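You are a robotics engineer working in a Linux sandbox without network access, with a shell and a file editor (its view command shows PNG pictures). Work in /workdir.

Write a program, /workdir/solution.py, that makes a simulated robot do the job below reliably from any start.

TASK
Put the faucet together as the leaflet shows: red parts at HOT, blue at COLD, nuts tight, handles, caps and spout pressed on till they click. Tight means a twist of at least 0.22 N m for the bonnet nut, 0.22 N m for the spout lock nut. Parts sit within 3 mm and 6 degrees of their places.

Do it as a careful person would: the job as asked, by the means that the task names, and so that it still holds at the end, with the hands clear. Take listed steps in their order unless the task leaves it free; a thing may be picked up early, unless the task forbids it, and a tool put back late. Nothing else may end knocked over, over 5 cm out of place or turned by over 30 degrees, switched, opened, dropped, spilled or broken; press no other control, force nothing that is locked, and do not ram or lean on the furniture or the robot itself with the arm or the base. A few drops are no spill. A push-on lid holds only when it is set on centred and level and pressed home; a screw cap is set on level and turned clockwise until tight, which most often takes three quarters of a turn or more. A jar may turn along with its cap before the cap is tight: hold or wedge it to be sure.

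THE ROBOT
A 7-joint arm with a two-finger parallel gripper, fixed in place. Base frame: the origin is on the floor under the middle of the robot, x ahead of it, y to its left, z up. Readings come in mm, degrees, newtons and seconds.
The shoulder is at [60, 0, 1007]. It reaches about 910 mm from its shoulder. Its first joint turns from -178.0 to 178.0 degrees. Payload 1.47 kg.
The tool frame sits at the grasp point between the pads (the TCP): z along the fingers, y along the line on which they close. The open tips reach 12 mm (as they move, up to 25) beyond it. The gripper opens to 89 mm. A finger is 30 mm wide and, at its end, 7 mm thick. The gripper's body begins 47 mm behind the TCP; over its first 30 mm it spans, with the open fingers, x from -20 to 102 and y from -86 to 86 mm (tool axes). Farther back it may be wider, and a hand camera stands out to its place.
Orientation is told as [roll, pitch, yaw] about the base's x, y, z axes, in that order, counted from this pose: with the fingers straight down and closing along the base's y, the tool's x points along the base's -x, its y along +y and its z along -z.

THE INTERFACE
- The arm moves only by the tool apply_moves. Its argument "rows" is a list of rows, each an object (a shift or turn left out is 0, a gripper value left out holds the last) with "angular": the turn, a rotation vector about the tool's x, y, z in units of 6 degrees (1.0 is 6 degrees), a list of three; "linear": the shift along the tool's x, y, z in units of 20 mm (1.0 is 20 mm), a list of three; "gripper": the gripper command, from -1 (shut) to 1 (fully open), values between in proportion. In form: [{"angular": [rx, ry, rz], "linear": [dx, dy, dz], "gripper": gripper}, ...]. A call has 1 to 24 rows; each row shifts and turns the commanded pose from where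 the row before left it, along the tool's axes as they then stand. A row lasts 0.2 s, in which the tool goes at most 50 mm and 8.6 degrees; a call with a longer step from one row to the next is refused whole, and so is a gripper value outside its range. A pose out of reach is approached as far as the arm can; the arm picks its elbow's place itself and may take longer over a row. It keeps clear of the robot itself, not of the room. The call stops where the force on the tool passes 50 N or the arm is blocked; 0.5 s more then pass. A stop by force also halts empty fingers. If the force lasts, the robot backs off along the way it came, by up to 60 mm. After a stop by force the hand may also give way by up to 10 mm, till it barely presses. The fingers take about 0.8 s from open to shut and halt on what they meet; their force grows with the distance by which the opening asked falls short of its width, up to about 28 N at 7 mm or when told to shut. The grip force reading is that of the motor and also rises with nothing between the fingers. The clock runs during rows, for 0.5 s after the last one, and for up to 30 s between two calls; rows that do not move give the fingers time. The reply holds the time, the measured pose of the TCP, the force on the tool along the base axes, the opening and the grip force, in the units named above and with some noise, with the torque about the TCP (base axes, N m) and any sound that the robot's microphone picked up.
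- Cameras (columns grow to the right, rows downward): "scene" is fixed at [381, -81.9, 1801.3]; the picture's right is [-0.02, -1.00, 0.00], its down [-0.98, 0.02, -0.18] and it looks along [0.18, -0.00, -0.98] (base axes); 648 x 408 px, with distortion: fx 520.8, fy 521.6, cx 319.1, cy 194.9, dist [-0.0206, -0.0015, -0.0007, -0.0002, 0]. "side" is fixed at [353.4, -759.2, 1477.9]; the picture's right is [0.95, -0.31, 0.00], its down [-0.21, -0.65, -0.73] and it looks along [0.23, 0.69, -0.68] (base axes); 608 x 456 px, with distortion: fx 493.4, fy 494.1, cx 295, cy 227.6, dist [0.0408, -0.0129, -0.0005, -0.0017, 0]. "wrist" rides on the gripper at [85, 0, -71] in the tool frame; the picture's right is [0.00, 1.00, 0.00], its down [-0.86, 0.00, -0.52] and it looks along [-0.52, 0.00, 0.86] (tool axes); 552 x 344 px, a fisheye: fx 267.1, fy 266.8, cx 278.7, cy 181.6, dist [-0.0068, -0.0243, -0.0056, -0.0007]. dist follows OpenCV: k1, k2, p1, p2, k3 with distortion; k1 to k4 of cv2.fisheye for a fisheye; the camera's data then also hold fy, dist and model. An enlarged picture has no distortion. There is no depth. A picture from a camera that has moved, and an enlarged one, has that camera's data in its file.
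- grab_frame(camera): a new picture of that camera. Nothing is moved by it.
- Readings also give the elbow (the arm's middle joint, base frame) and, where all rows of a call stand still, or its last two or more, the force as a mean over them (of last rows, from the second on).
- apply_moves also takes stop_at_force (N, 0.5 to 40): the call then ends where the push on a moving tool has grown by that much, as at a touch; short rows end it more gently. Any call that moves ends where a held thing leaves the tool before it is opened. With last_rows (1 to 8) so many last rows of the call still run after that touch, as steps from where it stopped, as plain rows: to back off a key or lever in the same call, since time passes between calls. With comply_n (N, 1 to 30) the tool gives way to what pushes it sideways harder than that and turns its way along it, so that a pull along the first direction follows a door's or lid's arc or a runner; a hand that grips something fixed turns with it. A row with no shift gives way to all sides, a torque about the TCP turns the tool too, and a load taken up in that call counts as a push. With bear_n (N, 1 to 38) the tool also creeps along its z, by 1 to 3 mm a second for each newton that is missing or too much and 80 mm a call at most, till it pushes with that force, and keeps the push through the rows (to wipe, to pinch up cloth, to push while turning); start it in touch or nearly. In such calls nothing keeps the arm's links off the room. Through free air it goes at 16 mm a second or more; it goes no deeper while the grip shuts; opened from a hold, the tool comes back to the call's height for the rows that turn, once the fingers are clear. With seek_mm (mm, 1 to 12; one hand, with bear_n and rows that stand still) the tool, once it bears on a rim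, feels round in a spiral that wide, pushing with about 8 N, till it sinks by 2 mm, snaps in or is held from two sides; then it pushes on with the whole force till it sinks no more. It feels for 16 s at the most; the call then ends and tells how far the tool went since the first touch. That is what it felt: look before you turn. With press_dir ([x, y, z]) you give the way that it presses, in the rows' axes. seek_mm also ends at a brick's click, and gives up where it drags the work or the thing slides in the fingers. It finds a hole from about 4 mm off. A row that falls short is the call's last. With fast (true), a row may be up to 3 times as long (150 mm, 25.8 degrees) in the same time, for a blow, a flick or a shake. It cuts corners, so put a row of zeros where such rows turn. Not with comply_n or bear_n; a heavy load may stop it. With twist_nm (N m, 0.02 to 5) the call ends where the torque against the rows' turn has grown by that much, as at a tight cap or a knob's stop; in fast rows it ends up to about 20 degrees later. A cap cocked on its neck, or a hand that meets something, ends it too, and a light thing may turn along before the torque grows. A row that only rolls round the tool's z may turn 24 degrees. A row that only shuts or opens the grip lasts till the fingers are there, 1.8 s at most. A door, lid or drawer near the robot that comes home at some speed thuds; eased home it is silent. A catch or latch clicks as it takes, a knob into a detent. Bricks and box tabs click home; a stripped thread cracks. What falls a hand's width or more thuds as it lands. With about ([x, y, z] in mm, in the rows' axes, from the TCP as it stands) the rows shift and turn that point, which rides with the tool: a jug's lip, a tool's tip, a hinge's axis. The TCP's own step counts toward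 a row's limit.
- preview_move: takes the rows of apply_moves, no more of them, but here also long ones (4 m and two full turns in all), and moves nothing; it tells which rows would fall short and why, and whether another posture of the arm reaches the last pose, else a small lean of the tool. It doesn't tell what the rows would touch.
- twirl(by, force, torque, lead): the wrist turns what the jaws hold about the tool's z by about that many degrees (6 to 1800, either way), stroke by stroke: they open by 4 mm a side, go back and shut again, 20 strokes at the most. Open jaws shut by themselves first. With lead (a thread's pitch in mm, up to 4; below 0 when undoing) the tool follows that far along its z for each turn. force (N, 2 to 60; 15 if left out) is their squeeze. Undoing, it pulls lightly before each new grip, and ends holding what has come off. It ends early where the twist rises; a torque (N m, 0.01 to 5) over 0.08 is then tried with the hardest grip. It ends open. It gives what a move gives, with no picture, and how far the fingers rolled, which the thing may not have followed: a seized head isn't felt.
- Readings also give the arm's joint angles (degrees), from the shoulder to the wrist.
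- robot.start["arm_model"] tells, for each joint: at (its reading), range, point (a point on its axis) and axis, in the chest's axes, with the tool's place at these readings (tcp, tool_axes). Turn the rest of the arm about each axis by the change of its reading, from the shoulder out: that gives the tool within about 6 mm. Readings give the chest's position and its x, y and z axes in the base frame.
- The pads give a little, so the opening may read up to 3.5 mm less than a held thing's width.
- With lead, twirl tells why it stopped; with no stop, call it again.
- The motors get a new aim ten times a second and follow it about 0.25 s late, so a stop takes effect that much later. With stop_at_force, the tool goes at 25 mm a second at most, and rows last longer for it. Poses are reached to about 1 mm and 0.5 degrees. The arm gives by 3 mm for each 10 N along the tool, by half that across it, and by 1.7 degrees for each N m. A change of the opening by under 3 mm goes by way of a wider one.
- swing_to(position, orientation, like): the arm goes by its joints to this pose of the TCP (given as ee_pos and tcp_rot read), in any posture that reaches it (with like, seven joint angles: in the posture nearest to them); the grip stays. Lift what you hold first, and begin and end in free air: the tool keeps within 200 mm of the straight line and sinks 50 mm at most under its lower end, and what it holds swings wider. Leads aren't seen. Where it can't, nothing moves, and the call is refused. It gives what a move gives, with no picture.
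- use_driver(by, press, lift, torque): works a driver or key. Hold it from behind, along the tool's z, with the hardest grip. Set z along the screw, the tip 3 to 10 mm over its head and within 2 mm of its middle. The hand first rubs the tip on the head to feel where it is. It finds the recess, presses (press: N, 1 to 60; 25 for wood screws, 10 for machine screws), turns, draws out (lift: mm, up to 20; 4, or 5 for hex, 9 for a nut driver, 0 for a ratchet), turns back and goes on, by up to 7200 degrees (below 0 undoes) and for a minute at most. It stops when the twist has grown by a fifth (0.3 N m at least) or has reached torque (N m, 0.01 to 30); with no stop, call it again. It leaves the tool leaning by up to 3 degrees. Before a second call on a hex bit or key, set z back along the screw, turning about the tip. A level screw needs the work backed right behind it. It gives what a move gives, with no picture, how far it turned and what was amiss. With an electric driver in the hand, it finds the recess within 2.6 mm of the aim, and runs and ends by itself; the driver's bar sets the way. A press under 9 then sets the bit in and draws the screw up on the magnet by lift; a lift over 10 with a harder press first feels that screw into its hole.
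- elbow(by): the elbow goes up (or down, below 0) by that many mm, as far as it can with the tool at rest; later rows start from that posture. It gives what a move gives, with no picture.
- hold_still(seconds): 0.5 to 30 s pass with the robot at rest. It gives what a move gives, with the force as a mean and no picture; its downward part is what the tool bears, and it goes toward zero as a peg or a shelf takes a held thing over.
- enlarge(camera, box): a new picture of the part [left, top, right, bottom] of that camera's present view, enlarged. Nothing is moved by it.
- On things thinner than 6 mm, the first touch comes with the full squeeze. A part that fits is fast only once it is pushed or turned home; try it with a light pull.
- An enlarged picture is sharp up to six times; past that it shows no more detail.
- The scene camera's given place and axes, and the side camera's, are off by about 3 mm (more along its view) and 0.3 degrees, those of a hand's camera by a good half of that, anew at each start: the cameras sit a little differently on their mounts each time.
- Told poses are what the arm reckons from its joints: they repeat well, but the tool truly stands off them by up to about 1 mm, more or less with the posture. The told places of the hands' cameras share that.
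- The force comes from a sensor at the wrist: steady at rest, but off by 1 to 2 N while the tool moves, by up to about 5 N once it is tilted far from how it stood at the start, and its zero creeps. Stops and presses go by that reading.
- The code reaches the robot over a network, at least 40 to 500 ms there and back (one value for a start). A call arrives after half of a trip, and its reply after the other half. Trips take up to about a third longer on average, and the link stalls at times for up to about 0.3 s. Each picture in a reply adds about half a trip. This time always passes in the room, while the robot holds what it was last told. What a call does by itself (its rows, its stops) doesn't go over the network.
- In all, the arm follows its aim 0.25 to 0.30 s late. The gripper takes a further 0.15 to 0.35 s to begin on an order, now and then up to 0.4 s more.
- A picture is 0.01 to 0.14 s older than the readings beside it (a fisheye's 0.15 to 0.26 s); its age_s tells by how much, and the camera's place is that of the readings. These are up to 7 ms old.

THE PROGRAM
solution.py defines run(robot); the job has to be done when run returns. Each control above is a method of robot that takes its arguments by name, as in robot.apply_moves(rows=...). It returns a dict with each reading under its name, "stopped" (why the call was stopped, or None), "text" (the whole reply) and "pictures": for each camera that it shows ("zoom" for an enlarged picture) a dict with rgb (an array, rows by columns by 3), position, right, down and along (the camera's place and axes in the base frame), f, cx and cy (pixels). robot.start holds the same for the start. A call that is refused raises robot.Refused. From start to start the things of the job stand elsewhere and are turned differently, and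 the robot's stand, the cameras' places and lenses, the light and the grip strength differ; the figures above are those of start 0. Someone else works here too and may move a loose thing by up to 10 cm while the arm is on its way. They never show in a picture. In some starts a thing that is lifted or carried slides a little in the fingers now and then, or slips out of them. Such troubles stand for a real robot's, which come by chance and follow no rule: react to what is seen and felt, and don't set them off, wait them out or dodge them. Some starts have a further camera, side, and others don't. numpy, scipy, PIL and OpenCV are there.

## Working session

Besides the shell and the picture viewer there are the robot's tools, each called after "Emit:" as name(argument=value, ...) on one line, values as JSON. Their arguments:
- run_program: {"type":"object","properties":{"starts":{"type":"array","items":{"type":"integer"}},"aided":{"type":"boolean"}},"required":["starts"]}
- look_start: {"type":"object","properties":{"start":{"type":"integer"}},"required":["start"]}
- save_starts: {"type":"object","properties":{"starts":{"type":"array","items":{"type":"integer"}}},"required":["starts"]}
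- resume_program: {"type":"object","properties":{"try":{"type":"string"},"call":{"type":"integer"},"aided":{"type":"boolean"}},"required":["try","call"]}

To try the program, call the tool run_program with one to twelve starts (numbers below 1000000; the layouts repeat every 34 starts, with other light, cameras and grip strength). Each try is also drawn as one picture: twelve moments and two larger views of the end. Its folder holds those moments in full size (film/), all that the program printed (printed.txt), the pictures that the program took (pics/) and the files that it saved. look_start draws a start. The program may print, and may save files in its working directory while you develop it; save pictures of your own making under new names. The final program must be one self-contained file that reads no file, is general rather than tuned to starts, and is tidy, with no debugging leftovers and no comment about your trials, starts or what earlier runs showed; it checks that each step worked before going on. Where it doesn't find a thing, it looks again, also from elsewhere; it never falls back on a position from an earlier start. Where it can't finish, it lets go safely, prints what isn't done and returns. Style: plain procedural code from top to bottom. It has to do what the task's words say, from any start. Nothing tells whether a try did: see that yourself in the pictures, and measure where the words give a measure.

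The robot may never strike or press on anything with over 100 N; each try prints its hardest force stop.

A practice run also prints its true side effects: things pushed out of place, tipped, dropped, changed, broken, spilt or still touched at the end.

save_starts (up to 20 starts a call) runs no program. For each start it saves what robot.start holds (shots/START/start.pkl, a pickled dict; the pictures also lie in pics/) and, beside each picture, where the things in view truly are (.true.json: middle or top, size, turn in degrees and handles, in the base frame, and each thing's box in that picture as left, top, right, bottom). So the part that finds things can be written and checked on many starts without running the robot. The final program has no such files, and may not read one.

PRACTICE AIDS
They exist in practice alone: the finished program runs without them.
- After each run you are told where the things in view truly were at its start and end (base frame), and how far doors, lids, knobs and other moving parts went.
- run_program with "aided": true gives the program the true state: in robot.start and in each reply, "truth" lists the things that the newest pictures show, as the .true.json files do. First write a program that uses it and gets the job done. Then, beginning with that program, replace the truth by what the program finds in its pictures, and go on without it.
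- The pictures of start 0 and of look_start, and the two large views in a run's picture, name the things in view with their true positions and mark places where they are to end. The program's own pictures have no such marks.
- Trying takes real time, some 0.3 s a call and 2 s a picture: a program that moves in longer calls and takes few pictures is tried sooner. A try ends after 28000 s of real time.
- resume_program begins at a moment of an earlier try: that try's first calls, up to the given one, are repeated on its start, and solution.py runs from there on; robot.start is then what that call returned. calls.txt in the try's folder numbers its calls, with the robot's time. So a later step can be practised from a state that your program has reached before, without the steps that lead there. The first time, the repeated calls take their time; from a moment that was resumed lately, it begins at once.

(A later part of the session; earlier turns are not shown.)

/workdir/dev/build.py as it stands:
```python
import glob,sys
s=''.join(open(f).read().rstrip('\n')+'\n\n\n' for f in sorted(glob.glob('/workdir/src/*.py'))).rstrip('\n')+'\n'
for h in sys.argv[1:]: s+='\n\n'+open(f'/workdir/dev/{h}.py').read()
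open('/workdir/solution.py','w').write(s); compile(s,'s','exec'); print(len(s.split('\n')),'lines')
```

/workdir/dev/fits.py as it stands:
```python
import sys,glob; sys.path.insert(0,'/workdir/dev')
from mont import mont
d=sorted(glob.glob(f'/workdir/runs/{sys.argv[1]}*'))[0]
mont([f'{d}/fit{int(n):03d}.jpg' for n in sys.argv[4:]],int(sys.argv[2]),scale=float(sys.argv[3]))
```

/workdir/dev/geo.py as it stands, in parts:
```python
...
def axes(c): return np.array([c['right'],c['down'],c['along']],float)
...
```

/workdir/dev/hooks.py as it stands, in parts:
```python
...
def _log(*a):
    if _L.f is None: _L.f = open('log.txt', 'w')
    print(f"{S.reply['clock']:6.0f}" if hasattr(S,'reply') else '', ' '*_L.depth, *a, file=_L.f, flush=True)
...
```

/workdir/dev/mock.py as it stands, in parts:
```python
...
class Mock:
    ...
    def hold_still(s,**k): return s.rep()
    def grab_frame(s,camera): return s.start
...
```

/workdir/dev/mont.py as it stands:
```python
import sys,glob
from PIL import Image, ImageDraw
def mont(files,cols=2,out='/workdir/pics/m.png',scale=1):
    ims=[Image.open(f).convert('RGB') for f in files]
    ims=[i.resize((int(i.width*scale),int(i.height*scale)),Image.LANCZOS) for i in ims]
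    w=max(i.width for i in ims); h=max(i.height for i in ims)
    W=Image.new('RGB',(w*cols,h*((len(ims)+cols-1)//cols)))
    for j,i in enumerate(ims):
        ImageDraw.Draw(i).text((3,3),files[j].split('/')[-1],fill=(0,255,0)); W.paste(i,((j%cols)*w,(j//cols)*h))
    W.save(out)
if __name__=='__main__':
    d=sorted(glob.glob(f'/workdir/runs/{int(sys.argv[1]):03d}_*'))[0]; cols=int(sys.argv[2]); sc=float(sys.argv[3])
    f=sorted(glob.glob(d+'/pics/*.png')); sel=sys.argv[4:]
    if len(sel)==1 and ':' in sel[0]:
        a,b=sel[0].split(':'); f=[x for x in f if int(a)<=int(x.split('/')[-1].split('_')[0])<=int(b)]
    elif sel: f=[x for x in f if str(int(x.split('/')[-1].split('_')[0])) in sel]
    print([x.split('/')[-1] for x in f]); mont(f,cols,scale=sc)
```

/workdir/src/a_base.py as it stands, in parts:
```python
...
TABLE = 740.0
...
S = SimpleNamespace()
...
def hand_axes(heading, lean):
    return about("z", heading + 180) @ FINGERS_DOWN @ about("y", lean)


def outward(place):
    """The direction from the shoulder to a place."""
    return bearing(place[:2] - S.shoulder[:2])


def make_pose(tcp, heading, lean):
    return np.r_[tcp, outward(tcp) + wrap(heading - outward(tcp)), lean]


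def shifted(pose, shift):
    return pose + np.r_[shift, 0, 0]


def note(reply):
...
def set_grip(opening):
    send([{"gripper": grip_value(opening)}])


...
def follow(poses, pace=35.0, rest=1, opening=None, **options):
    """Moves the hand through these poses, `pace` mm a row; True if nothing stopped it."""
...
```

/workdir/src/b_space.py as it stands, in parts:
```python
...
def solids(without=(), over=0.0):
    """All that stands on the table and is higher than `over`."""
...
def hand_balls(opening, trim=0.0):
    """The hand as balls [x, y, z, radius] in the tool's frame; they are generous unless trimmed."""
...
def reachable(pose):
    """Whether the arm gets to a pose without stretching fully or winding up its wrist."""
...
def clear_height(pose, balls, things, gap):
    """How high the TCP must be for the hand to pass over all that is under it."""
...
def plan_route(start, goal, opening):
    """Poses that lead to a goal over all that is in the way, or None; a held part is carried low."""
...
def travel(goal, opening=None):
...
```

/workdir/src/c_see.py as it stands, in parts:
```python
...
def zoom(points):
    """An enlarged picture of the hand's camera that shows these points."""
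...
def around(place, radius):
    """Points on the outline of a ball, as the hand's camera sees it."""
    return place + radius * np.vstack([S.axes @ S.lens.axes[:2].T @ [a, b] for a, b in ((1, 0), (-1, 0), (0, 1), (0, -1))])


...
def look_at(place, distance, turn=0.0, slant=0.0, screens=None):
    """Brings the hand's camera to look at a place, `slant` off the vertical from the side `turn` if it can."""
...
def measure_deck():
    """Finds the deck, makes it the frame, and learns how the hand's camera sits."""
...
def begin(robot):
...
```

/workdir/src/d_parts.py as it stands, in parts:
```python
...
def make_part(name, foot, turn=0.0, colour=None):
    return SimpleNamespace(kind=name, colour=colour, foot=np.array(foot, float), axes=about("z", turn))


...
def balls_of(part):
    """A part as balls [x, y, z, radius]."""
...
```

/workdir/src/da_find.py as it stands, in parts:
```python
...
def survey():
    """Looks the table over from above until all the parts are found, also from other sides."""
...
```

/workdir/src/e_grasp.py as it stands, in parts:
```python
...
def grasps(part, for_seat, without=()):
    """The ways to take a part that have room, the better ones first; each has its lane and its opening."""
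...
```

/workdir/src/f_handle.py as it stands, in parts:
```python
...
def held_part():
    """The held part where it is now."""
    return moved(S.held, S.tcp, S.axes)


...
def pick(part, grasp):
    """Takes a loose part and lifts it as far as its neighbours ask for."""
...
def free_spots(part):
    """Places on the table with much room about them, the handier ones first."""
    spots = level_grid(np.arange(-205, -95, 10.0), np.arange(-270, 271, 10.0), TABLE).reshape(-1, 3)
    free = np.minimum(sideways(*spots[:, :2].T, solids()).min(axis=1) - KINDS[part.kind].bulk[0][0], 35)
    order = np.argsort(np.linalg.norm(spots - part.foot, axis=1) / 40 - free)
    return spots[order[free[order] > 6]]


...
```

```bash
cd /workdir && cat > dev/show.py <<'E'
import sys,glob,re
d=sorted(glob.glob(f'/workdir/runs/{sys.argv[1]}*'))[0]; a=float(sys.argv[2]) if len(sys.argv)>2 else 0; b=float(sys.argv[3]) if len(sys.argv)>3 else 1e9
pat=sys.argv[4] if len(sys.argv)>4 else '.'
for l in open(d+'/log.txt'):
    try: t=float(l.split()[0])
    except Exception: pass
    if a<=t<=b and re.search(pat,l): print(re.sub(r' +',' ',l.rstrip()).replace('[ ','[')[:230].replace('; the commanded pose is now the measured one',''))
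E
python3 dev/show.py 020_start13 0 2000 'STEP|~|!!|picked|END' | cut -c1-200; python3 dev/show.py 020_start1/ 330 440
```

```text
 31 == STEP ring at HOT real 27 calls 14
 45 picked open 53.2 grip 22.1 held [-0.8 0. 22.6] j [14.8, 11.7, 10.4, 139.2, -4.7, 29.3, -0.8]
 58 == STEP ring on the middle post real 44 calls 24
 68 picked open 52.0 grip 21.9 held [0.6 0. 22.6] j [24.5, -1.7, 21.9, 156.7, 1.2, 24.9, 0.6]
 86 == STEP ring at COLD real 68 calls 37
 98 picked open 54.0 grip 21.8 held [0.1 0. 24. ] j [-2.3, 24.6, 0.5, 118.8, -0.2, 35.9, -1.6]
 111 == STEP red cartridge at HOT real 90 calls 48
 120 picked open 8.0 grip 22.0 held [-0.4 0. 61.7] j [20.5, 8.7, 19.4, 135.1, -4.7, 36.7, -1.5]
 132 == STEP blue cartridge at COLD real 107 calls 59
 141 picked open 8.0 grip 22.7 held [-0.5 0. 61.4] j [29.1, 12.5, 25.5, 130.8, -8.4, 38.2, 0.8]
 159 == STEP bonnet nut at HOT real 127 calls 73
 170 picked open 36.0 grip 22.3 held [0.2 0. 29.9] j [19.5, 4.2, 15.1, 147.9, -2.1, 28.1, 6.7]
 197 ~ ['the tool went since the first touch: [-0.3, -0.3, -2.1]', 'stopped in row 4: it sank and bears again, or is held from two sides'] F [0. 0. 0.3] open 35.5 pose [-0.4 100.8 843.9 
 276 ~ ['fingers rolled: 1060.0', 'strokes: 7'] F [-0.8 -0.4 0. ] open 54.5 pose [0.2 100.4 842.9 -162.6 -0.2]
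 313 ~ ['fingers rolled: 115.0', 'strokes: 5', 'stopped: the twist at the wrist rose to the torque asked for'] F [-0.7 -0.1 0.2] open 54.8 pose [0.9 100.4 843. -56.7 0.1]
 315 == STEP bonnet nut at COLD real 262 calls 96
 326 picked open 36.0 grip 21.6 held [-0.3 0. 30.2] j [25.9, 11.4, -10.7, 138.2, 4.1, 30.3, -2.9]
 328 ~ ['stopped in row 9: the held thing left the tool'] F [-1.6 -0.4 0.3] open 0.0 pose [-112.1 -91.4 793.2 -26.2 -0.2]
 328 !! install Trouble the arm was stopped on its way | pose [-112.1 -91.4 793.2 -26.2 -0.2] open 0.0
 344 == STEP bonnet nut at COLD real 290 calls 109
 356 picked open 35.5 grip 21.6 held [-0.3 0. 30.1] j [29.4, 14.5, -9.1, 133.4, 4.4, 32.4, 1.7]
 359 ~ ['stopped in row 9: the held thing left the tool'] F [-0.4 -0.7 1.8] open 0.0 pose [-87. -94.8 815.6 -28.6 0.3]
 359 !! install Trouble the arm was stopped on its way | pose [-87. -94.8 815.6 -28.6 0.3] open 0.0
 374 == STEP bonnet nut at COLD real 316 calls 122
 387 picked open 35.5 grip 22.0 held [-0.4 0. 29. ] j [35.8, 18.6, -15.9, 125.2, 7.8, 37.3, 59.3]
 476 ~ ['fingers rolled: 1080.0', 'strokes: 7'] F [-0.6 0.2 0.5] open 54.0 pose [1.6 -102.7 843.2 157.7 -0.8]
 499 ~ ['fingers rolled: 21.0', 'strokes: 2', 'stopped: the twist at the wrist rose to the torque asked for'] F [-0.6 0.1 0.3] open 53.5 pose [2. -103.1 843.6 -51.2 0.4]
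 501 == STEP lock nut on the middle post real 425 calls 143
 510 !! pick Trouble the lock nut is not in the fingers | pose [-104.8 37.1 765.8 -0.1 -0.3] open 0.0
 526 == STEP lock nut on the middle post real 447 calls 154
 538 picked open 35.2 grip 21.8 held [0.3 0. 27. ] j [26.1, 14.4, 16.1, 134.7, -7.8, 31.9, 18.6]
 628 ~ ['fingers rolled: 1090.0', 'strokes: 7'] F [-1.3 0.2 -0.2] open 53.5 pose [0.9 -0.8 838. 157.3 0. ]
 693 ~ ['fingers rolled: 900.0', 'strokes: 6'] F [-1.2 0.1 -0.5] open 53.2 pose [1.1 -1. 834.6 157.3 0. ]
 728 ~ ['fingers rolled: 183.0', 'strokes: 4', 'stopped: the twist at the wrist rose to the torque asked for'] F [-1.3 0.1 -0.5] open 52.0 pose [1.1 -1.2 834.2 -31.9 -0.4]
 730 == STEP bell at HOT real 590 calls 176
 742 picked open 44.8 grip 22.6 held [0.4 0. 37.6] j [32.5, 29.7, 20.8, 108.4, -14.7, 44.3, -58.5]
 744 ~ ['stopped in row 7: the held thing left the tool'] F [-0.9 0.2 0.2] open 0.0 pose [1.4 163.2 860.3 71.5 0.1]
 744 !! install Trouble the arm was stopped on its way | pose [1.4 163.2 860.3 71.5 0.1] open 0.0
 760 == STEP bell at HOT real 612 calls 189
 773 picked open 44.8 grip 21.8 held [-0. 0. 36.7] j [31.5, 28.3, 22.1, 112.2, -15.5, 42.4, -57.2]
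 793 == STEP bell at COLD real 638 calls 202
 804 picked open 44.5 grip 21.7 held [-0.1 0. 37.9] j [6.5, 14.9, -0.7, 131.2, 0.3, 33.8, -9.4]
 822 == STEP collar on the middle post real 658 calls 216
 832 picked open 44.0 grip 21.4 held [0.4 0. 31.2] j [10.7, 23.0, 16.3, 121.0, -9.9, 37.4, -56.1]
 847 == STEP handle at HOT real 675 calls 229
 859 picked open 43.2 grip 21.8 held [-0.4 0. 29. ] j [36.6, 17.7, 26.7, 131.3, -14.3, 33.5, -2.8]
 874 ~ ['heard: snap'] F [-1.4 -0. -0.1] open 43.2 pose [1.1 100.4 875.7 45.4 -0.1]
 878 == STEP handle at COLD real 694 calls 243
 890 picked open 46.5 grip 21.6 held [0.3 0. 29.6] j [9.4, 25.4, 2.5, 116.3, -1.9, 38.4, 21.5]
 893 ~ ['stopped in row 15: the held thing left the tool'] F [-1.6 -0.1 0.7] open 0.0 pose [-56.4 -95.5 881.9 -48.4 0.4]
 893 !! install Trouble the arm was stopped on its way | pose [-56.4 -95.5 881.9 -48.4 0.4] open 0.0
 926 == STEP handle at COLD real 728 calls 263
 926 !! install Trouble the handle was not found | pose [111. 265.2 1016. 11.6 17.8] open 88.8
 959 == STEP handle at COLD real 750 calls 277
 959 !! install Trouble the handle was not found | pose [110.9 266. 1016.5 11.8 18. ] open 88.8
 991 == STEP handle at COLD real 774 calls 291
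 991 !! install Trouble the handle was not found | pose [111.4 265.8 1016.7 11.9 17.9] open 88.8
 1024 END real 798 calls 305 fitted 12Traceback (most recent call last):
  File "/workdir/dev/show.py", line 4, in <module>
    for l in open(d+'/log.txt'):
             ~~~~^^^^^^^^^^^^^^
NotADirectoryError: [Errno 20] Not a directory: '/workdir/runs/020_start1/calls.txt/log.txt'
```

```bash
cd /workdir && sed -i "s|runs/{sys.argv\[1\]}\*'))\[0\]|runs/{sys.argv[1]}'))[0]|" dev/show.py dev/fits.py && python3 dev/show.py 020_start1 0 2000 'STEP|~|!!|picked|END' | cut -c1-230; python3 dev/show.py 020_start13 170 200;  python3 dev/show.py 020_start13 495 512; python3 dev/show.py 020_start13 860 895
```

```text
 32 == STEP ring at HOT real 27 calls 14
 47 picked open 53.6 grip 28.0 held [-0.3 0. 23.7] j [33.5, 20.4, 8.8, 125.7, -5.6, 34.3, 1.4]
 62 == STEP ring on the middle post real 46 calls 27
 73 picked open 53.3 grip 27.8 held [0. 0. 23.4] j [20.9, 23.9, 3.3, 120.1, -2.3, 35.8, -4.1]
 88 == STEP ring at COLD real 64 calls 38
 100 picked open 53.3 grip 27.8 held [-0.6 0. 26. ] j [5.9, 53.7, 1.4, 71.5, 1.6, 42.6, -9.5]
 112 == STEP red cartridge at HOT real 85 calls 48
 123 picked open 7.9 grip 27.9 held [0. 0. 61.5] j [49.8, 59.0, 11.9, 51.9, -10.9, 69.8, 0.2]
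 139 == STEP blue cartridge at COLD real 107 calls 61
 149 picked open 7.9 grip 27.8 held [10.3 0. 62.9] j [41.9, 60.7, 9.1, 47.8, -7.1, 84.3, 4.1]
 167 == STEP bonnet nut at HOT real 127 calls 75
 180 picked open 36.0 grip 27.5 held [-0.7 0. 30.3] j [22.2, 16.9, 10.5, 130.0, -6.0, 33.5, 7.0]
 268 ~ ['fingers rolled: 1070.0', 'strokes: 7'] F [-0.1 0.1 0.1] open 54.0 pose [-0.9 102.5 845.4 -177.1 -0.2]
 294 ~ ['fingers rolled: 41.0', 'strokes: 2', 'stopped: the twist at the wrist rose to the torque asked for'] F [0.1 0.2 -0.1] open 54.4 pose [-1. 102.5 845.4 14.3 0.3]
 295 == STEP bonnet nut at COLD real 225 calls 92
 306 picked open 36.0 grip 28.0 held [2.6 0. 32.2] j [12.6, 34.0, 4.1, 99.4, -2.1, 58.5, 2.5]
 332 ~ ['out of reach, approached as far as the arm can: row 5 (row 5: the arm is stretched; short by 2.0 mm and 3.0 degrees)'] F [0.1 -0.1 0.1] open 49.3 pose [-5.3 -95.8 891.6 85.5 -8.3]
 332 ~ ['out of reach, approached as far as the arm can: row 1 (row 1: the arm is stretched; short by 2.0 mm and 5.0 degrees)'] F [0.1 -0.2 0. ] open 49.3 pose [-6.5 -95.3 891.3 83.8 -8.3]
 333 ~ ['out of reach, approached as far as the arm can: row 1 (row 1: the arm is stretched; short by 2.0 mm and 3.0 degrees)'] F [-0.1 -0.1 0.2] open 49.3 pose [-8.6 -94.9 890.3 80.4 -7.5]
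 334 ~ ['out of reach, approached as far as the arm can: row 1 (row 1: the arm is stretched; short by 3.0 mm and 3.0 degrees)'] F [0. 0. 0.1] open 49.3 pose [-11. -94.2 888. 77.5 -7. ]
 335 ~ ['out of reach, approached as far as the arm can: row 1 (row 1: the arm is stretched; short by 3.0 mm and 3.0 degrees)'] F [0.3 0. 0. ] open 49.3 pose [-12.8 -94.1 886. 74.2 -7. ]
 338 ~ ['fingers rolled: 0.0', 'strokes: 0', 'stopped: the jaws are shut, and hold nothing'] F [0. 0. 0.2] open 0.0 pose [-12.6 -93.6 886.3 74.3 -6.8]
 339 ~ ['out of reach, approached as far as the arm can: row 2 (row 2: the arm is stretched; short by 10.0 mm and 0.0 degrees)'] F [-0.1 -0. -0.2] open 0.0 pose [-14.3 -93.3 895.5 74.1 -6.8]
 339 !! install Trouble the bonnet nut did not get tight | pose [-14.3 -93.3 895.5 74.1 -6.8] open 0.0
 378 == STEP bonnet nut at COLD real 309 calls 130
 378 !! install Trouble the bonnet nut was not found | pose [85.5 271.2 1011. 7.1 24.3] open 88.9
 414 == STEP bonnet nut at COLD real 346 calls 144
 414 !! install Trouble the bonnet nut was not found | pose [86. 269.9 1011.2 7. 24.1] open 88.9
 449 == STEP bonnet nut at COLD real 379 calls 158
 449 !! install Trouble the bonnet nut was not found | pose [84.8 269.5 1010.6 6.6 23.9] open 88.9
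 484 END real 412 calls 172 fitted 6
 170 picked open 36.0 grip 22.3 held [0.2 0. 29.9] j [19.5, 4.2, 15.1, 147.9, -2.1, 28.1, 6.7]
 175 fit 21 measure_hold bonnet nut at [-0.8 103.3 873.2] d [-0.7 -0.8 0. ] rot [0. -0.7 -0. ] share 0.85 n 72
 177 settle miss [0.2 -0.1 3.5 0.1 -0.2] pose [0. 100.8 873.4 -7.7 0.6]
 180 lower 4 gap 4.7 F [-0.3 -0.4 -0.4] xy [0.3 101.9]
 182 lower 11 gap 3.4 F [-1.8 -0.4 -0.5] xy [1.1 101.8]
 184 lower 3 gap 2.9 F [-0.8 -0.4 0.1] xy [0.9 101.7]
 197 ~ ['the tool went since the first touch: [-0.3, -0.3, -2.1]', 'stopped in row 4: it sank and bears again, or is held from two sides'] F [0. 0. 0.3] open 35.5 pose [-0.4 100.8 843.9 
 200 lower 3 gap -2.8 F [-0.4 -0.4 0.4] xy [0.1 101.4]
 499 ~ ['fingers rolled: 21.0', 'strokes: 2', 'stopped: the twist at the wrist rose to the torque asked for'] F [-0.6 0.1 0.3] open 53.5 pose [2. -103.1 843.6 -51.2 0.4]
 501 fit 27 seated_part bonnet nut at [-0.1 -101.6 812.2] d [-0.1 -0. 0.2] rot [0. 0. 0.] share 0.88 n 50
 501 == STEP lock nut on the middle post real 425 calls 143
 501 pick lock nut [-104.9 37.7 740. ] pose [-104.9 37.7 766.7 -0. 0. ] side 0 slack 14
 504 fit 28 look_closely lock nut at [-105. 37.3 740. ] d [-0.1 -0.4 0. ] rot [0. 0. 0.] share 0.88 n 56
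 510 !! pick Trouble the lock nut is not in the fingers | pose [-104.8 37.1 765.8 -0.1 -0.3] open 0.0
 866 fit 43 measure_hold handle at [-1.9 102.4 872.6] d [0.1 -1.6 0.3] rot [-0. 0.5 0. ] share 0.86 n 112
 868 settle miss [0.1 0.2 1.8 0.3 -0. ] pose [1.4 100.8 890.8 45.1 -0.4]
 869 lower 4 gap 13.1 F [-1.8 -0.1 -0.5] xy [-0.2 101.5]
 874 ~ ['heard: snap'] F [-1.4 -0. -0.1] open 43.2 pose [1.1 100.4 875.7 45.4 -0.1]
 874 lower 11 gap 0.4 F [-1.4 -0. -0.1] xy [-0.3 101.4] click
 875 lower 3 gap 0.4 F [-1.1 0.1 -0.1] xy [-0.3 101.4] click
 878 fit 44 seated_part handle at [-0.4 101.5 846.2] d [-0.4 -0.1 0.2] rot [0. 0. 0.6] share 0.87 n 112
 878 == STEP handle at COLD real 694 calls 243
 878 pick handle [-133.8 -159.8 740. ] pose [-133.8 -159.8 768.8 -53.9 0. ] side 0 slack 14
 882 fit 45 look_closely handle at [-134. -160.1 740. ] d [-0.1 -0.3 0. ] rot [0. 0. 0.5] share 0.84 n 112
 890 picked open 46.5 grip 21.6 held [0.3 0. 29.6] j [9.4, 25.4, 2.5, 116.3, -1.9, 38.4, 21.5]
 893 ~ ['stopped in row 15: the held thing left the tool'] F [-1.6 -0.1 0.7] open 0.0 pose [-56.4 -95.5 881.9 -48.4 0.4]
 893 !! install Trouble the arm was stopped on its way | pose [-56.4 -95.5 881.9 -48.4 0.4] open 0.0
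```

View /workdir/runs/020_start13/film.png

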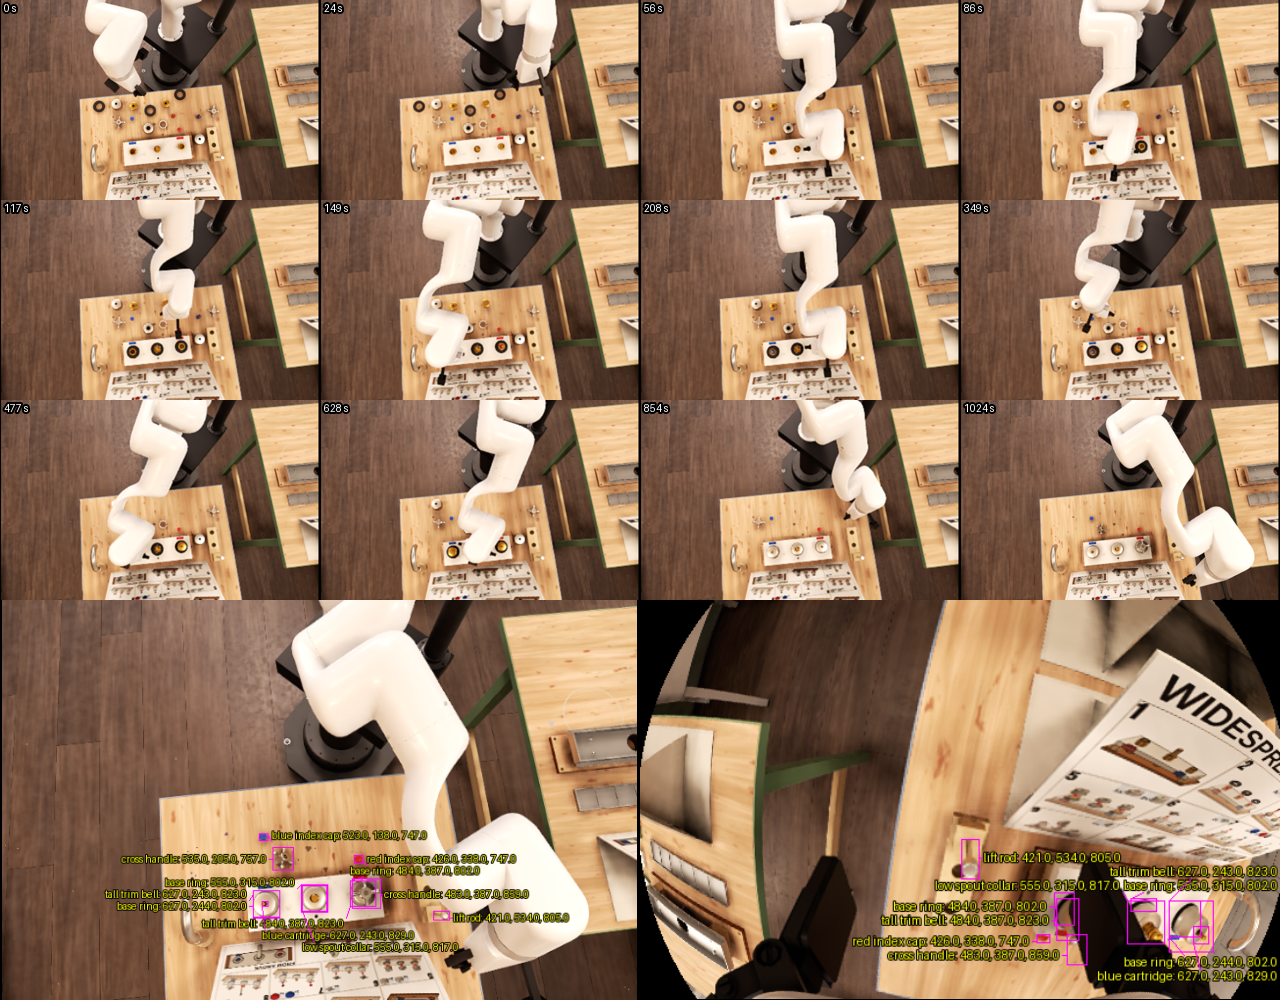

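```bash
cd /workdir && cat > dev/tipper.py <<'E'
def _pack(v): return SimpleNamespace(**{**vars(v), 'rgb': cv2.imencode('.png', np.clip(v.rgb + .5, 0, 255).astype(np.uint8))[1]})
def _truth():
    T = {}
    for c in ('scene', 'side'):
        if c in S.robot.start['pictures']:
            for t in S.robot.grab_frame(camera=c).get('truth', []): T[(t['name'], tuple(t['centre']))] = dict(t, at=S.frame.T @ (np.array(t['centre']) - S.origin))
    return list(T.values())
def _run(robot):
    begin(robot); measure_deck(); survey(); rng = np.random.default_rng(int(abs(S.origin[1]))); seen = set(); shots = []
    for part in sorted([p for p in S.loose if p.kind != 'ring'], key=lambda p: (p.kind in ('rod', 'spout'), p.foot[0])):
        try:
            gs = [g for g, _ in zip(grasps(part, False), range(150)) if plan_route(S.pose, shifted(g.pose, g.lane), g.opening)] if part.kind in ('rod', 'spout') else \
                [g for g, _ in zip(grasps(part, False), range(300))]
            g = min(gs, key=lambda g: g.lean + abs(g.pose[3] - outward(g.pose)) / 30)
            pick(part, g)
            second = part.kind in seen; seen.add(part.kind)
            balls = np.vstack([hand_balls(S.width + 20), balls_of(S.held)]); best = []
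            for s in free_spots(part)[:200:4]:
                for h in (-60, -30, 0, 30, 60):
                    p = make_pose(s + [15, 0, 0], outward(s) + h, 62 if part.kind != 'spout' else 10); p[2] = clear_height(p, balls, solids(), 6)
                    wr = p[:3] - 247 * hand_axes(*p[3:])[:, 2] - S.shoulder
                    if reachable(p) and np.hypot(*wr[:2]) > 270: best.append((p[2] + rng.random() * 5, p))
            p = min(best, key=lambda b: b[0])[1]; p[2] += 35 * second
            travel(p); hp = held_part(); set_grip(S.width + 20); S.held = None
            follow([shifted(S.pose, [0, 0, 90])]); note(robot.hold_still(seconds=1))
            S.loose.append(make_part('bell', [*(hp.foot + 12 * hp.axes[:, 2])[:2], TABLE])); _log('dropped', part.kind, hp.foot, S.reply['joint angles'])
        except (Trouble, ValueError) as e:
            _log('trouble', part.kind, e); S.held = None; S.way_out = []; follow([shifted(S.pose, [0, 0, 90])])
    S.loose = []
    for x, y in ((60, 250), (-150, 215), (-150, 0), (-150, -215), (50, -250)):
        m = np.array([x, y, 760.]); look_at(m, 350); shots.append(('survey', m, _pack(zoom(around(m, 150)))))
    T = _truth()
    for t in T:
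        _log('T', t['name'], t['at'], t['tilt'], t['foot_top_z'])
        if t['tilt'] > 8 and t['at'][2] > 700:
            for turn, slant in ((0, 0), (70, 40)):
                try: look_at(t['at'], 190, turn, slant); shots.append((t['name'], t['at'], _pack(zoom(around(t['at'], 75 if t['name'] in ('lift rod', 'faucet spout') else 42)))))
                except Trouble as e: _log(e)
    _pickle.dump(dict(shots=shots, truth=T, stands=S.stands, shoulder=S.shoulder), open('tipped.pkl', 'wb'))
E
python3 dev/build.py hooks tipper
```

```text
1348 lines
```

Emit:
run_program(starts=[2,13], aided=true)

```text
start 2: the program ran to its end; ended at 315 s after 133 calls; force stops 0; side effects: none; picture: runs/021_start2/film.png
truly, at the start (base frame, mm): base ring middle [226.0, 495.0, 744.0], turned 91.0 degrees; base ring middle [319.0, 243.0, 744.0], turned 67.0 degrees; base ring middle [493.0, 52.0, 744.0], turned -44.0 degrees; red cartridge middle [263.0, 367.0, 771.0], turned 78.0 degrees; tall trim bell middle [143.0, 436.0, 757.0], turned -132.0 degrees; blue cartridge middle [317.0, 662.0, 771.0], turned -129.0 degrees; tall trim bell middle [467.0, 132.0, 757.0], turned -32.0 degrees; low spout collar middle [441.0, 295.0, 751.0], turned -40.0 degrees; lift rod middle [350.0, 605.0, 805.0], turned -45.0 degrees; bonnet nut middle [277.0, 305.0, 751.0], turned -35.0 degrees; cross handle middle [311.0, 426.0, 753.0], turned 105.0 degrees; red index cap middle [375.0, 372.0, 747.0], turned -117.0 degrees; bonnet nut middle [389.0, 164.0, 751.0], turned 134.0 degrees; cross handle middle [580.0, 117.0, 753.0], turned -145.0 degrees; blue index cap middle [536.0, 209.0, 747.0], turned 159.0 degrees; spout lock nut middle [338.0, 334.0,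 746.0], turned 72.0 degrees
truly, at the end (base frame, mm): 
CRASH Trouble('the arm was stopped on its way')

start 13: the program ran to its end; ended at 168 s after 89 calls; force stops 0; side effects: none; picture: runs/021_start13/film.png
truly, at the start (base frame, mm): base ring middle [294.0, 242.0, 744.0], turned -59.0 degrees; base ring middle [441.0, 181.0, 744.0], turned 21.0 degrees; base ring middle [576.0, -16.0, 744.0], turned 178.0 degrees; red cartridge middle [396.0, 280.0, 771.0], turned 57.0 degrees; tall trim bell middle [405.0, 433.0, 757.0], turned -54.0 degrees; blue cartridge middle [326.0, 372.0, 771.0], turned 111.0 degrees; tall trim bell middle [517.0, 46.0, 757.0], turned 54.0 degrees; low spout collar middle [509.0, 227.0, 751.0], turned -42.0 degrees; lift rod middle [421.0, 534.0, 805.0], turned -45.0 degrees; bonnet nut middle [372.0, 217.0, 751.0], turned 30.0 degrees; cross handle middle [264.0, 410.0, 753.0], turned -58.0 degrees; red index cap middle [426.0, 338.0, 747.0], turned -148.0 degrees; bonnet nut middle [475.0, 110.0, 751.0], turned -44.0 degrees; cross handle middle [573.0, 107.0, 753.0], turned -53.0 degrees; blue index cap middle [523.0, 141.0, 747.0], turned -111.0 degrees; spout lock nut middle [454.0, 267.0, 746.0], turned -45.0 degrees
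truly, at the end (base frame, mm): base ring middle [294.0, 242.0, 744.0], turned -59.0 degrees; base ring middle [441.0, 181.0, 744.0], turned 21.0 degrees; base ring middle [576.0, -16.0, 744.0], turned 178.0 degrees; red cartridge middle [396.0, 280.0, 771.0], turned 57.0 degrees; tall trim bell middle [405.0, 433.0, 757.0], turned -54.0 degrees; blue cartridge middle [326.0, 372.0, 771.0], turned 111.0 degrees; tall trim bell middle [647.0, 48.0, 764.0], turned 158.0 degrees; low spout collar middle [509.0, 227.0, 751.0], turned -42.0 degrees; lift rod middle [421.0, 534.0, 805.0], turned -45.0 degrees; bonnet nut middle [386.0, 211.0, 751.0], turned -112.0 degrees; cross handle middle [268.0, 406.0, 753.0], turned -110.0 degrees; red index cap middle [426.0, 338.0, 747.0], turned -148.0 degrees; bonnet nut middle [328.0, 318.0, 758.0], turned -94.0 degrees; cross handle middle [573.0, 107.0, 753.0], turned -53.0 degrees; blue index cap middle [499.0, 145.0, 747.0], turned -81.0 degrees; spout lock nut middle [454.0, 267.0, 746.0], turned -45.0 degrees
CRASH Trouble('the arm was stopped on its way')
```

```bash
cd /workdir; wc -l src/*.py; cat src/a_base.py src/b_space.py
```

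```text
  134 src/a_base.py
  157 src/b_space.py
  282 src/c_see.py
  106 src/d_parts.py
  155 src/da_find.py
   34 src/db_steps.py
  119 src/e_grasp.py
  241 src/f_handle.py
   18 src/g_run.py
 1246 total
"""Puts the widespread faucet together as its leaflet shows.

Lengths are in mm and angles in degrees. Once the deck is found, places are told in its
frame: the origin is on the floor under the middle post, x points to the leaflet, y to the
HOT side and z up. A pose of the hand is [x, y, z, heading, lean]: the TCP, the direction
in which the hand's camera stands out, and how far the fingers point that way.
"""
from itertools import product
from types import SimpleNamespace

import cv2
import numpy as np
from scipy.ndimage import maximum_filter1d, uniform_filter1d
from scipy.optimize import least_squares
from scipy.sparse import csr_matrix
from scipy.sparse.csgraph import dijkstra
from scipy.spatial import cKDTree
from scipy.spatial.transform import Rotation

TABLE = 740.0
DECK = 798.0
HOT, MIDDLE, COLD, ROD_HOLE = (0.0, 101.6), (0.0, 0.0), (0.0, -101.6), (38.0, 0.0)
FINGERS_DOWN = np.diag([-1.0, 1.0, -1.0])
UP = np.array([0.0, 0.0, 1.0])
WIDE_OPEN = 88.8

# What is known at the moment: the robot's readings, the deck's place and the parts.
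S = SimpleNamespace()


class Trouble(Exception):
    """A step did not work."""


# ---------------------------------------------------------------- frames and robot calls

def about(axis, angle):
    return Rotation.from_euler(axis, angle, degrees=True).as_matrix()


def unit(vector):
    return vector / (np.linalg.norm(vector, axis=-1, keepdims=True) + 1e-12)


def wrap(angle, period=360):
    return (angle + period / 2) % period - period / 2


def bearing(vector):
    return np.degrees(np.arctan2(vector[1], vector[0]))


def hand_axes(heading, lean):
    return about("z", heading + 180) @ FINGERS_DOWN @ about("y", lean)


def outward(place):
    """The direction from the shoulder to a place."""
    return bearing(place[:2] - S.shoulder[:2])


def make_pose(tcp, heading, lean):
    return np.r_[tcp, outward(tcp) + wrap(heading - outward(tcp)), lean]


def shifted(pose, shift):
    return pose + np.r_[shift, 0, 0]


def note(reply):
    S.reply = reply
    S.opening = reply["opening"]
    S.shoulder = S.frame.T @ (np.add(reply["chest position"], [60, 0, 0]) - S.origin)
    S.tcp = S.frame.T @ (reply["ee_pos"] - S.origin)
    S.axes = S.frame.T @ about("xyz", reply["tcp_rot"]) @ FINGERS_DOWN
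    S.pose = make_pose(S.tcp, bearing(S.axes[:, 1]) + 90, np.degrees(np.arcsin(S.axes[2, 0])))
    S.clicked = S.clicked or "snap" in reply["text"] or "click" in reply["text"]
    return reply


def move_frame(place, turn):
    """Puts the frame's origin at a place of the present frame and turns it."""
    S.origin = S.origin + S.frame @ [place[0], place[1], 0]
    S.frame = S.frame @ about("z", turn)
    note(S.reply)


def send(rows, **options):
    """Runs rows; True if they all ran."""
    for first in range(0, len(rows), 24):
        reply = note(S.robot.apply_moves(rows=rows[first:first + 24], **options))
        if reply["stopped"] or "out of reach" in reply["text"]:
            return False
    return True


def grip_value(opening):
    return float(np.clip(2 * opening / WIDE_OPEN - 1, -1, 1))


def set_grip(opening):
    send([{"gripper": grip_value(opening)}])


def steps_between(start, end, pace):
    count = max(np.linalg.norm(end[:3] - start[:3]) / pace, np.linalg.norm(end[3:] - start[3:]) / 6.5)
    return np.linspace(start, end, int(count) + 2)[1:]


def follow(poses, pace=35.0, rest=1, opening=None, **options):
    """Moves the hand through these poses, `pace` mm a row; True if nothing stopped it."""
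    rows, last, tcp, axes = [], S.pose, S.tcp, S.axes
    for pose in poses:
        for step in steps_between(last, pose, pace):
            turned = hand_axes(*step[3:])
            turn = Rotation.from_matrix(axes.T @ turned).as_rotvec(degrees=True)
            turn *= min(1, 8.5 / (np.linalg.norm(turn) + 1e-9))
            rows.append({"linear": (axes.T @ (step[:3] - tcp) / 20).tolist(), "angular": (turn / 6).tolist()})
            tcp, axes = step[:3], axes @ Rotation.from_rotvec(turn, degrees=True).as_matrix()
        last = pose
    rows += [{} for _ in range(rest)]
    if opening is not None:
        rows[0]["gripper"] = grip_value(opening)
    return send(rows, **options)


def swing(pose):
    """Goes to a pose in free air by the joints, with the elbow upright."""
    tcp = S.origin + S.frame @ pose[:3]
    turn = Rotation.from_matrix(S.frame @ hand_axes(*pose[3:]) @ FINGERS_DOWN).as_euler("xyz", degrees=True)
    posture = [bearing(tcp - [60, 0, 0]), 0, 0, 100, 0, 70, outward(pose) - pose[3]]
    note(S.robot.swing_to(position=tcp.tolist(), orientation=turn.tolist(), like=[float(a) for a in posture]))


# ---------------------------------------------------------------- room to move

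def block(x0, x1, y0, y1, top, bottom=TABLE):
    return [(x0 + x1) / 2, (y0 + y1) / 2, (x1 - x0) / 2, (y1 - y0) / 2, 0, bottom, top, 0]


def column(place, radius, top, bottom=TABLE):
    return [place[0], place[1], 0, 0, radius, bottom, top, 0]


def solids_of(part):
    """A part as upright columns, or else as balls."""
    if part.kind == "spout" or part.axes[2, 2] < 0.98:
        return [[x, y, 0, 0, 0, z, z, radius] for x, y, z, radius in balls_of(part)]
    return [column(part.foot, radius, part.foot[2] + top) for radius, top in KINDS[part.kind].bulk]


def solids(without=(), over=0.0):
    """All that stands on the table and is higher than `over`."""
    found = [block(-45, 56, -160, 160, 750.5), block(-38, 54, -142, 142, 786), block(-42, 54, -142, 142, DECK, 784),
             column(HOT, 14, 822), column(COLD, 14, 822), column(MIDDLE, 14, 822), column(MIDDLE, 8.5, 858)]
    found += S.stands
    for part in S.loose + S.fitted:
        if not any(part is other for other in without):
            found += solids_of(part)
    found = np.array(found, np.float32)
    return found[found[:, 6] + found[:, 7] > over]


def sideways(x, y, things):
    """How far each place is from each solid's core, seen from above."""
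    dx = np.abs(x[:, None] - things[:, 0]) - things[:, 2]
    dy = np.abs(y[:, None] - things[:, 1]) - things[:, 3]
    return np.hypot(np.maximum(dx, 0), np.maximum(dy, 0)) + np.minimum(np.maximum(dx, dy), 0) - things[:, 4]


def distances(points, things):
    """How far each point is from the nearest of the solids and the leaflet."""
    x, y, z = np.asarray(points, np.float32).T
    nearest = np.maximum(np.maximum((87 - x) * 0.866 + (z - TABLE) * 0.5, np.abs(y) - 217), z - 1010)
    things = things[things[:, 6] > z.min() - 60]
    if len(things):
        side, above = sideways(x, y, things), np.maximum(z[:, None] - things[:, 6], things[:, 5] - z[:, None])
        apart = np.where((side > 0) & (above > 0), np.hypot(side, above), np.maximum(side, above)) - things[:, 7]
        nearest = np.minimum(nearest, apart.min(axis=1))
    return nearest


def tip_reach(opening):
    """How far the finger tips stand beyond the TCP."""
    return np.sqrt(55 ** 2 - (opening / 2 - 8) ** 2) - 29.5


def lattice(low, high, counts, radius):
    points = np.array(list(product(*[np.linspace(*span) for span in zip(low, high, counts)])))
    return np.c_[points, np.full(len(points), radius)]


def hand_balls(opening, trim=0.0):
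    """The hand as balls [x, y, z, radius] in the tool's frame; they are generous unless trimmed."""
    tip, inner = tip_reach(opening), opening / 2
    elbow = np.interp(opening, [0, 31, 58, 89], [51, 66, 76, 86]) - 6
    elbow_z = np.interp(opening, [0, 31, 58, 89], [-39, -46, -56, -68])
    finger = np.vstack([
        lattice([-16, inner, tip - 7], [16, inner + 7, tip], [7, 2, 2], 0),
        lattice([-16, inner, tip - 38], [16, inner + 13, tip - 7], [5, 2, 5], 0),
        np.linspace([0, inner + 10, tip - 46, 11], [0, elbow, elbow_z, 10], 6),
        np.linspace([0, elbow, elbow_z, 10], [0, 40, -100, 14], 5)])
    body = np.vstack([
        lattice([-14, -44, -54], [22, 44, -54], [4, 8, 1], 10),
        lattice([-14, -39, -105], [18, 39, -70], [2, 5, 3], 16),
        lattice([-49, -10, -114], [-40, 10, -88], [2, 3, 3], 11),
        np.linspace([0, 0, -130, 44], [0, 0, -280, 56], 6),
        np.linspace([35, 0, -125, 15], [85, 0, -92, 15], 5),
        [[92, 0, -80, 23]]])
    balls = np.vstack([finger, finger * [1, -1, 1, 1], body])
    return np.c_[balls[:, :3], np.maximum(balls[:, 3] - trim, 0)]


def room(pose, balls, things):
    """The least gap between the hand at a pose and the things about it."""
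    points = pose[:3] + balls[:, :3] @ hand_axes(*pose[3:]).T
    return (distances(points, things) - balls[:, 3]).min()


def reachable(pose):
    """Whether the arm gets to a pose without stretching fully or winding up its wrist."""
    along = hand_axes(*pose[3:])[:, 2]
    wrist = pose[:3] - 247 * along - S.shoulder
    ahead = wrist @ along
    span = np.hypot(ahead, np.linalg.norm(wrist - ahead * along) - 76)
    return span < 636 and np.hypot(*wrist[:2]) > 170 and abs(pose[3] - outward(pose)) < 160


def clear_height(pose, balls, things, gap):
    """How high the TCP must be for the hand to pass over all that is under it."""
    x, y, z = np.float32(balls[:, :3] @ hand_axes(*pose[3:]).T + [pose[0], pose[1], 0]).T
    radius = np.float32(balls[:, 3] + gap)
    over = (radius[:, None] + things[:, 7]) ** 2 - np.maximum(sideways(x, y, things), 0) ** 2
    heights = np.where(over > 0, things[:, 6] + np.sqrt(np.abs(over)), TABLE + radius[:, None]).max(axis=1)
    over = radius ** 2 - np.maximum(np.abs(y) - 217, 0) ** 2
    leaflet = np.minimum(TABLE + (x - 87) * 1.732 + np.sqrt(np.abs(over)), 1010) + np.sqrt(np.abs(over))
    return (np.maximum(heights, leaflet * (over > 0)) - z).max()


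def cheapest_track(start, goal, least_height):
    """The poses on the way between two that stays lowest, and away from the table's edges."""
    low, high = np.minimum(start, goal)[:2] - [130, 90], np.maximum(start, goal)[:2] + [50, 90]
    cells = np.vstack([start[:2], goal[:2], list(product(np.arange(low[0], high[0], 14), np.arange(low[1], high[1], 14)))])
    come, left = (np.linalg.norm(cells - pose[:2], axis=1)[:, None] for pose in (start, goal))
    poses = start + (goal - start) * come / (come + left + 1e-9)
    poses[:, :2] = cells
    poses[:, 2] = [least_height(pose) for pose in poses]
    near_edge, behind_deck = (cells[:, 0] < -205) | (np.abs(cells[:, 1]) > 285), cells[:, 0] > 40
    costs = 1 + ((poses[:, 2] - poses[:, 2].min()) / 14) ** 1.5 + 3 * near_edge + 30 * behind_deck
    costs += [1e4 * (not reachable(pose)) + 100 * (not reachable(shifted(pose, [6, 0, 30]))) for pose in poses]
    a, b = cKDTree(cells).query_pairs(21, output_type="ndarray").T
    links = csr_matrix(((np.linalg.norm(cells[a] - cells[b], axis=1) + 0.1) * (costs[a] + costs[b]), (a, b)), (len(cells),) * 2)
    towards, track = dijkstra(links, directed=False, indices=1, return_predecessors=True)[1], [0]
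    while track[-1] != 1:
        track.append(towards[track[-1]])
    return [start, *uniform_filter1d(poses[track], 3, axis=0)[1:-1], goal]


def plan_route(start, goal, opening):
    """Poses that lead to a goal over all that is in the way, or None; a held part is carried low."""
    balls, things = hand_balls(max(opening, S.opening)), solids()
    if S.held:
        balls = np.vstack([balls, balls_of(S.held)])
    else:
        things = np.vstack([things, np.float32(block(-900, 900, -900, 900, TABLE + 58))])
    for gap, straight in product((10, 5), (False,) if S.held else (True, False)):
        def least_height(pose):
            return max(clear_height(pose, balls, things, gap), 0 if S.held else pose[2])

        track = [start, goal] if straight else cheapest_track(start, goal, least_height)
        poses = np.vstack([start] + [steps_between(a, b, 22 if S.held else 36) for a, b in zip(track, track[1:])])
        between = [least_height((a + b) / 2) for a, b in zip(poses, poses[1:])]
        poses[:, 2] = maximum_filter1d([least_height(pose) for pose in poses], 3)
        poses[:, 2] = np.max([poses[:, 2], between + [0], [0] + between], axis=0)
        poses[0, 2], poses[-1, 2] = max(poses[0, 2], start[2]), max(poses[-1, 2], goal[2])
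        plumb = np.vstack([steps_between(start, poses[0], 10), steps_between(goal, poses[-1], 10)])
        if all(reachable(pose) for pose in poses[len(poses) // 8:]) and \
                all(room(pose, balls, solids()) > min(room(start, balls, solids()) - 2, 0) for pose in plumb):
            route = [start, *poses, goal]
            return [b for a, b in zip(route, route[1:]) if np.abs(b - a).max() > 0.5] or [goal]
    return None


def travel(goal, opening=None):
    route = plan_route(S.pose, goal, S.opening if opening is None else opening)
    if route is None:
        raise Trouble("no free way for the hand")
    if not follow(route, 22 if S.held else 37, 2, opening):
        raise Trouble("the arm was stopped on its way")
```

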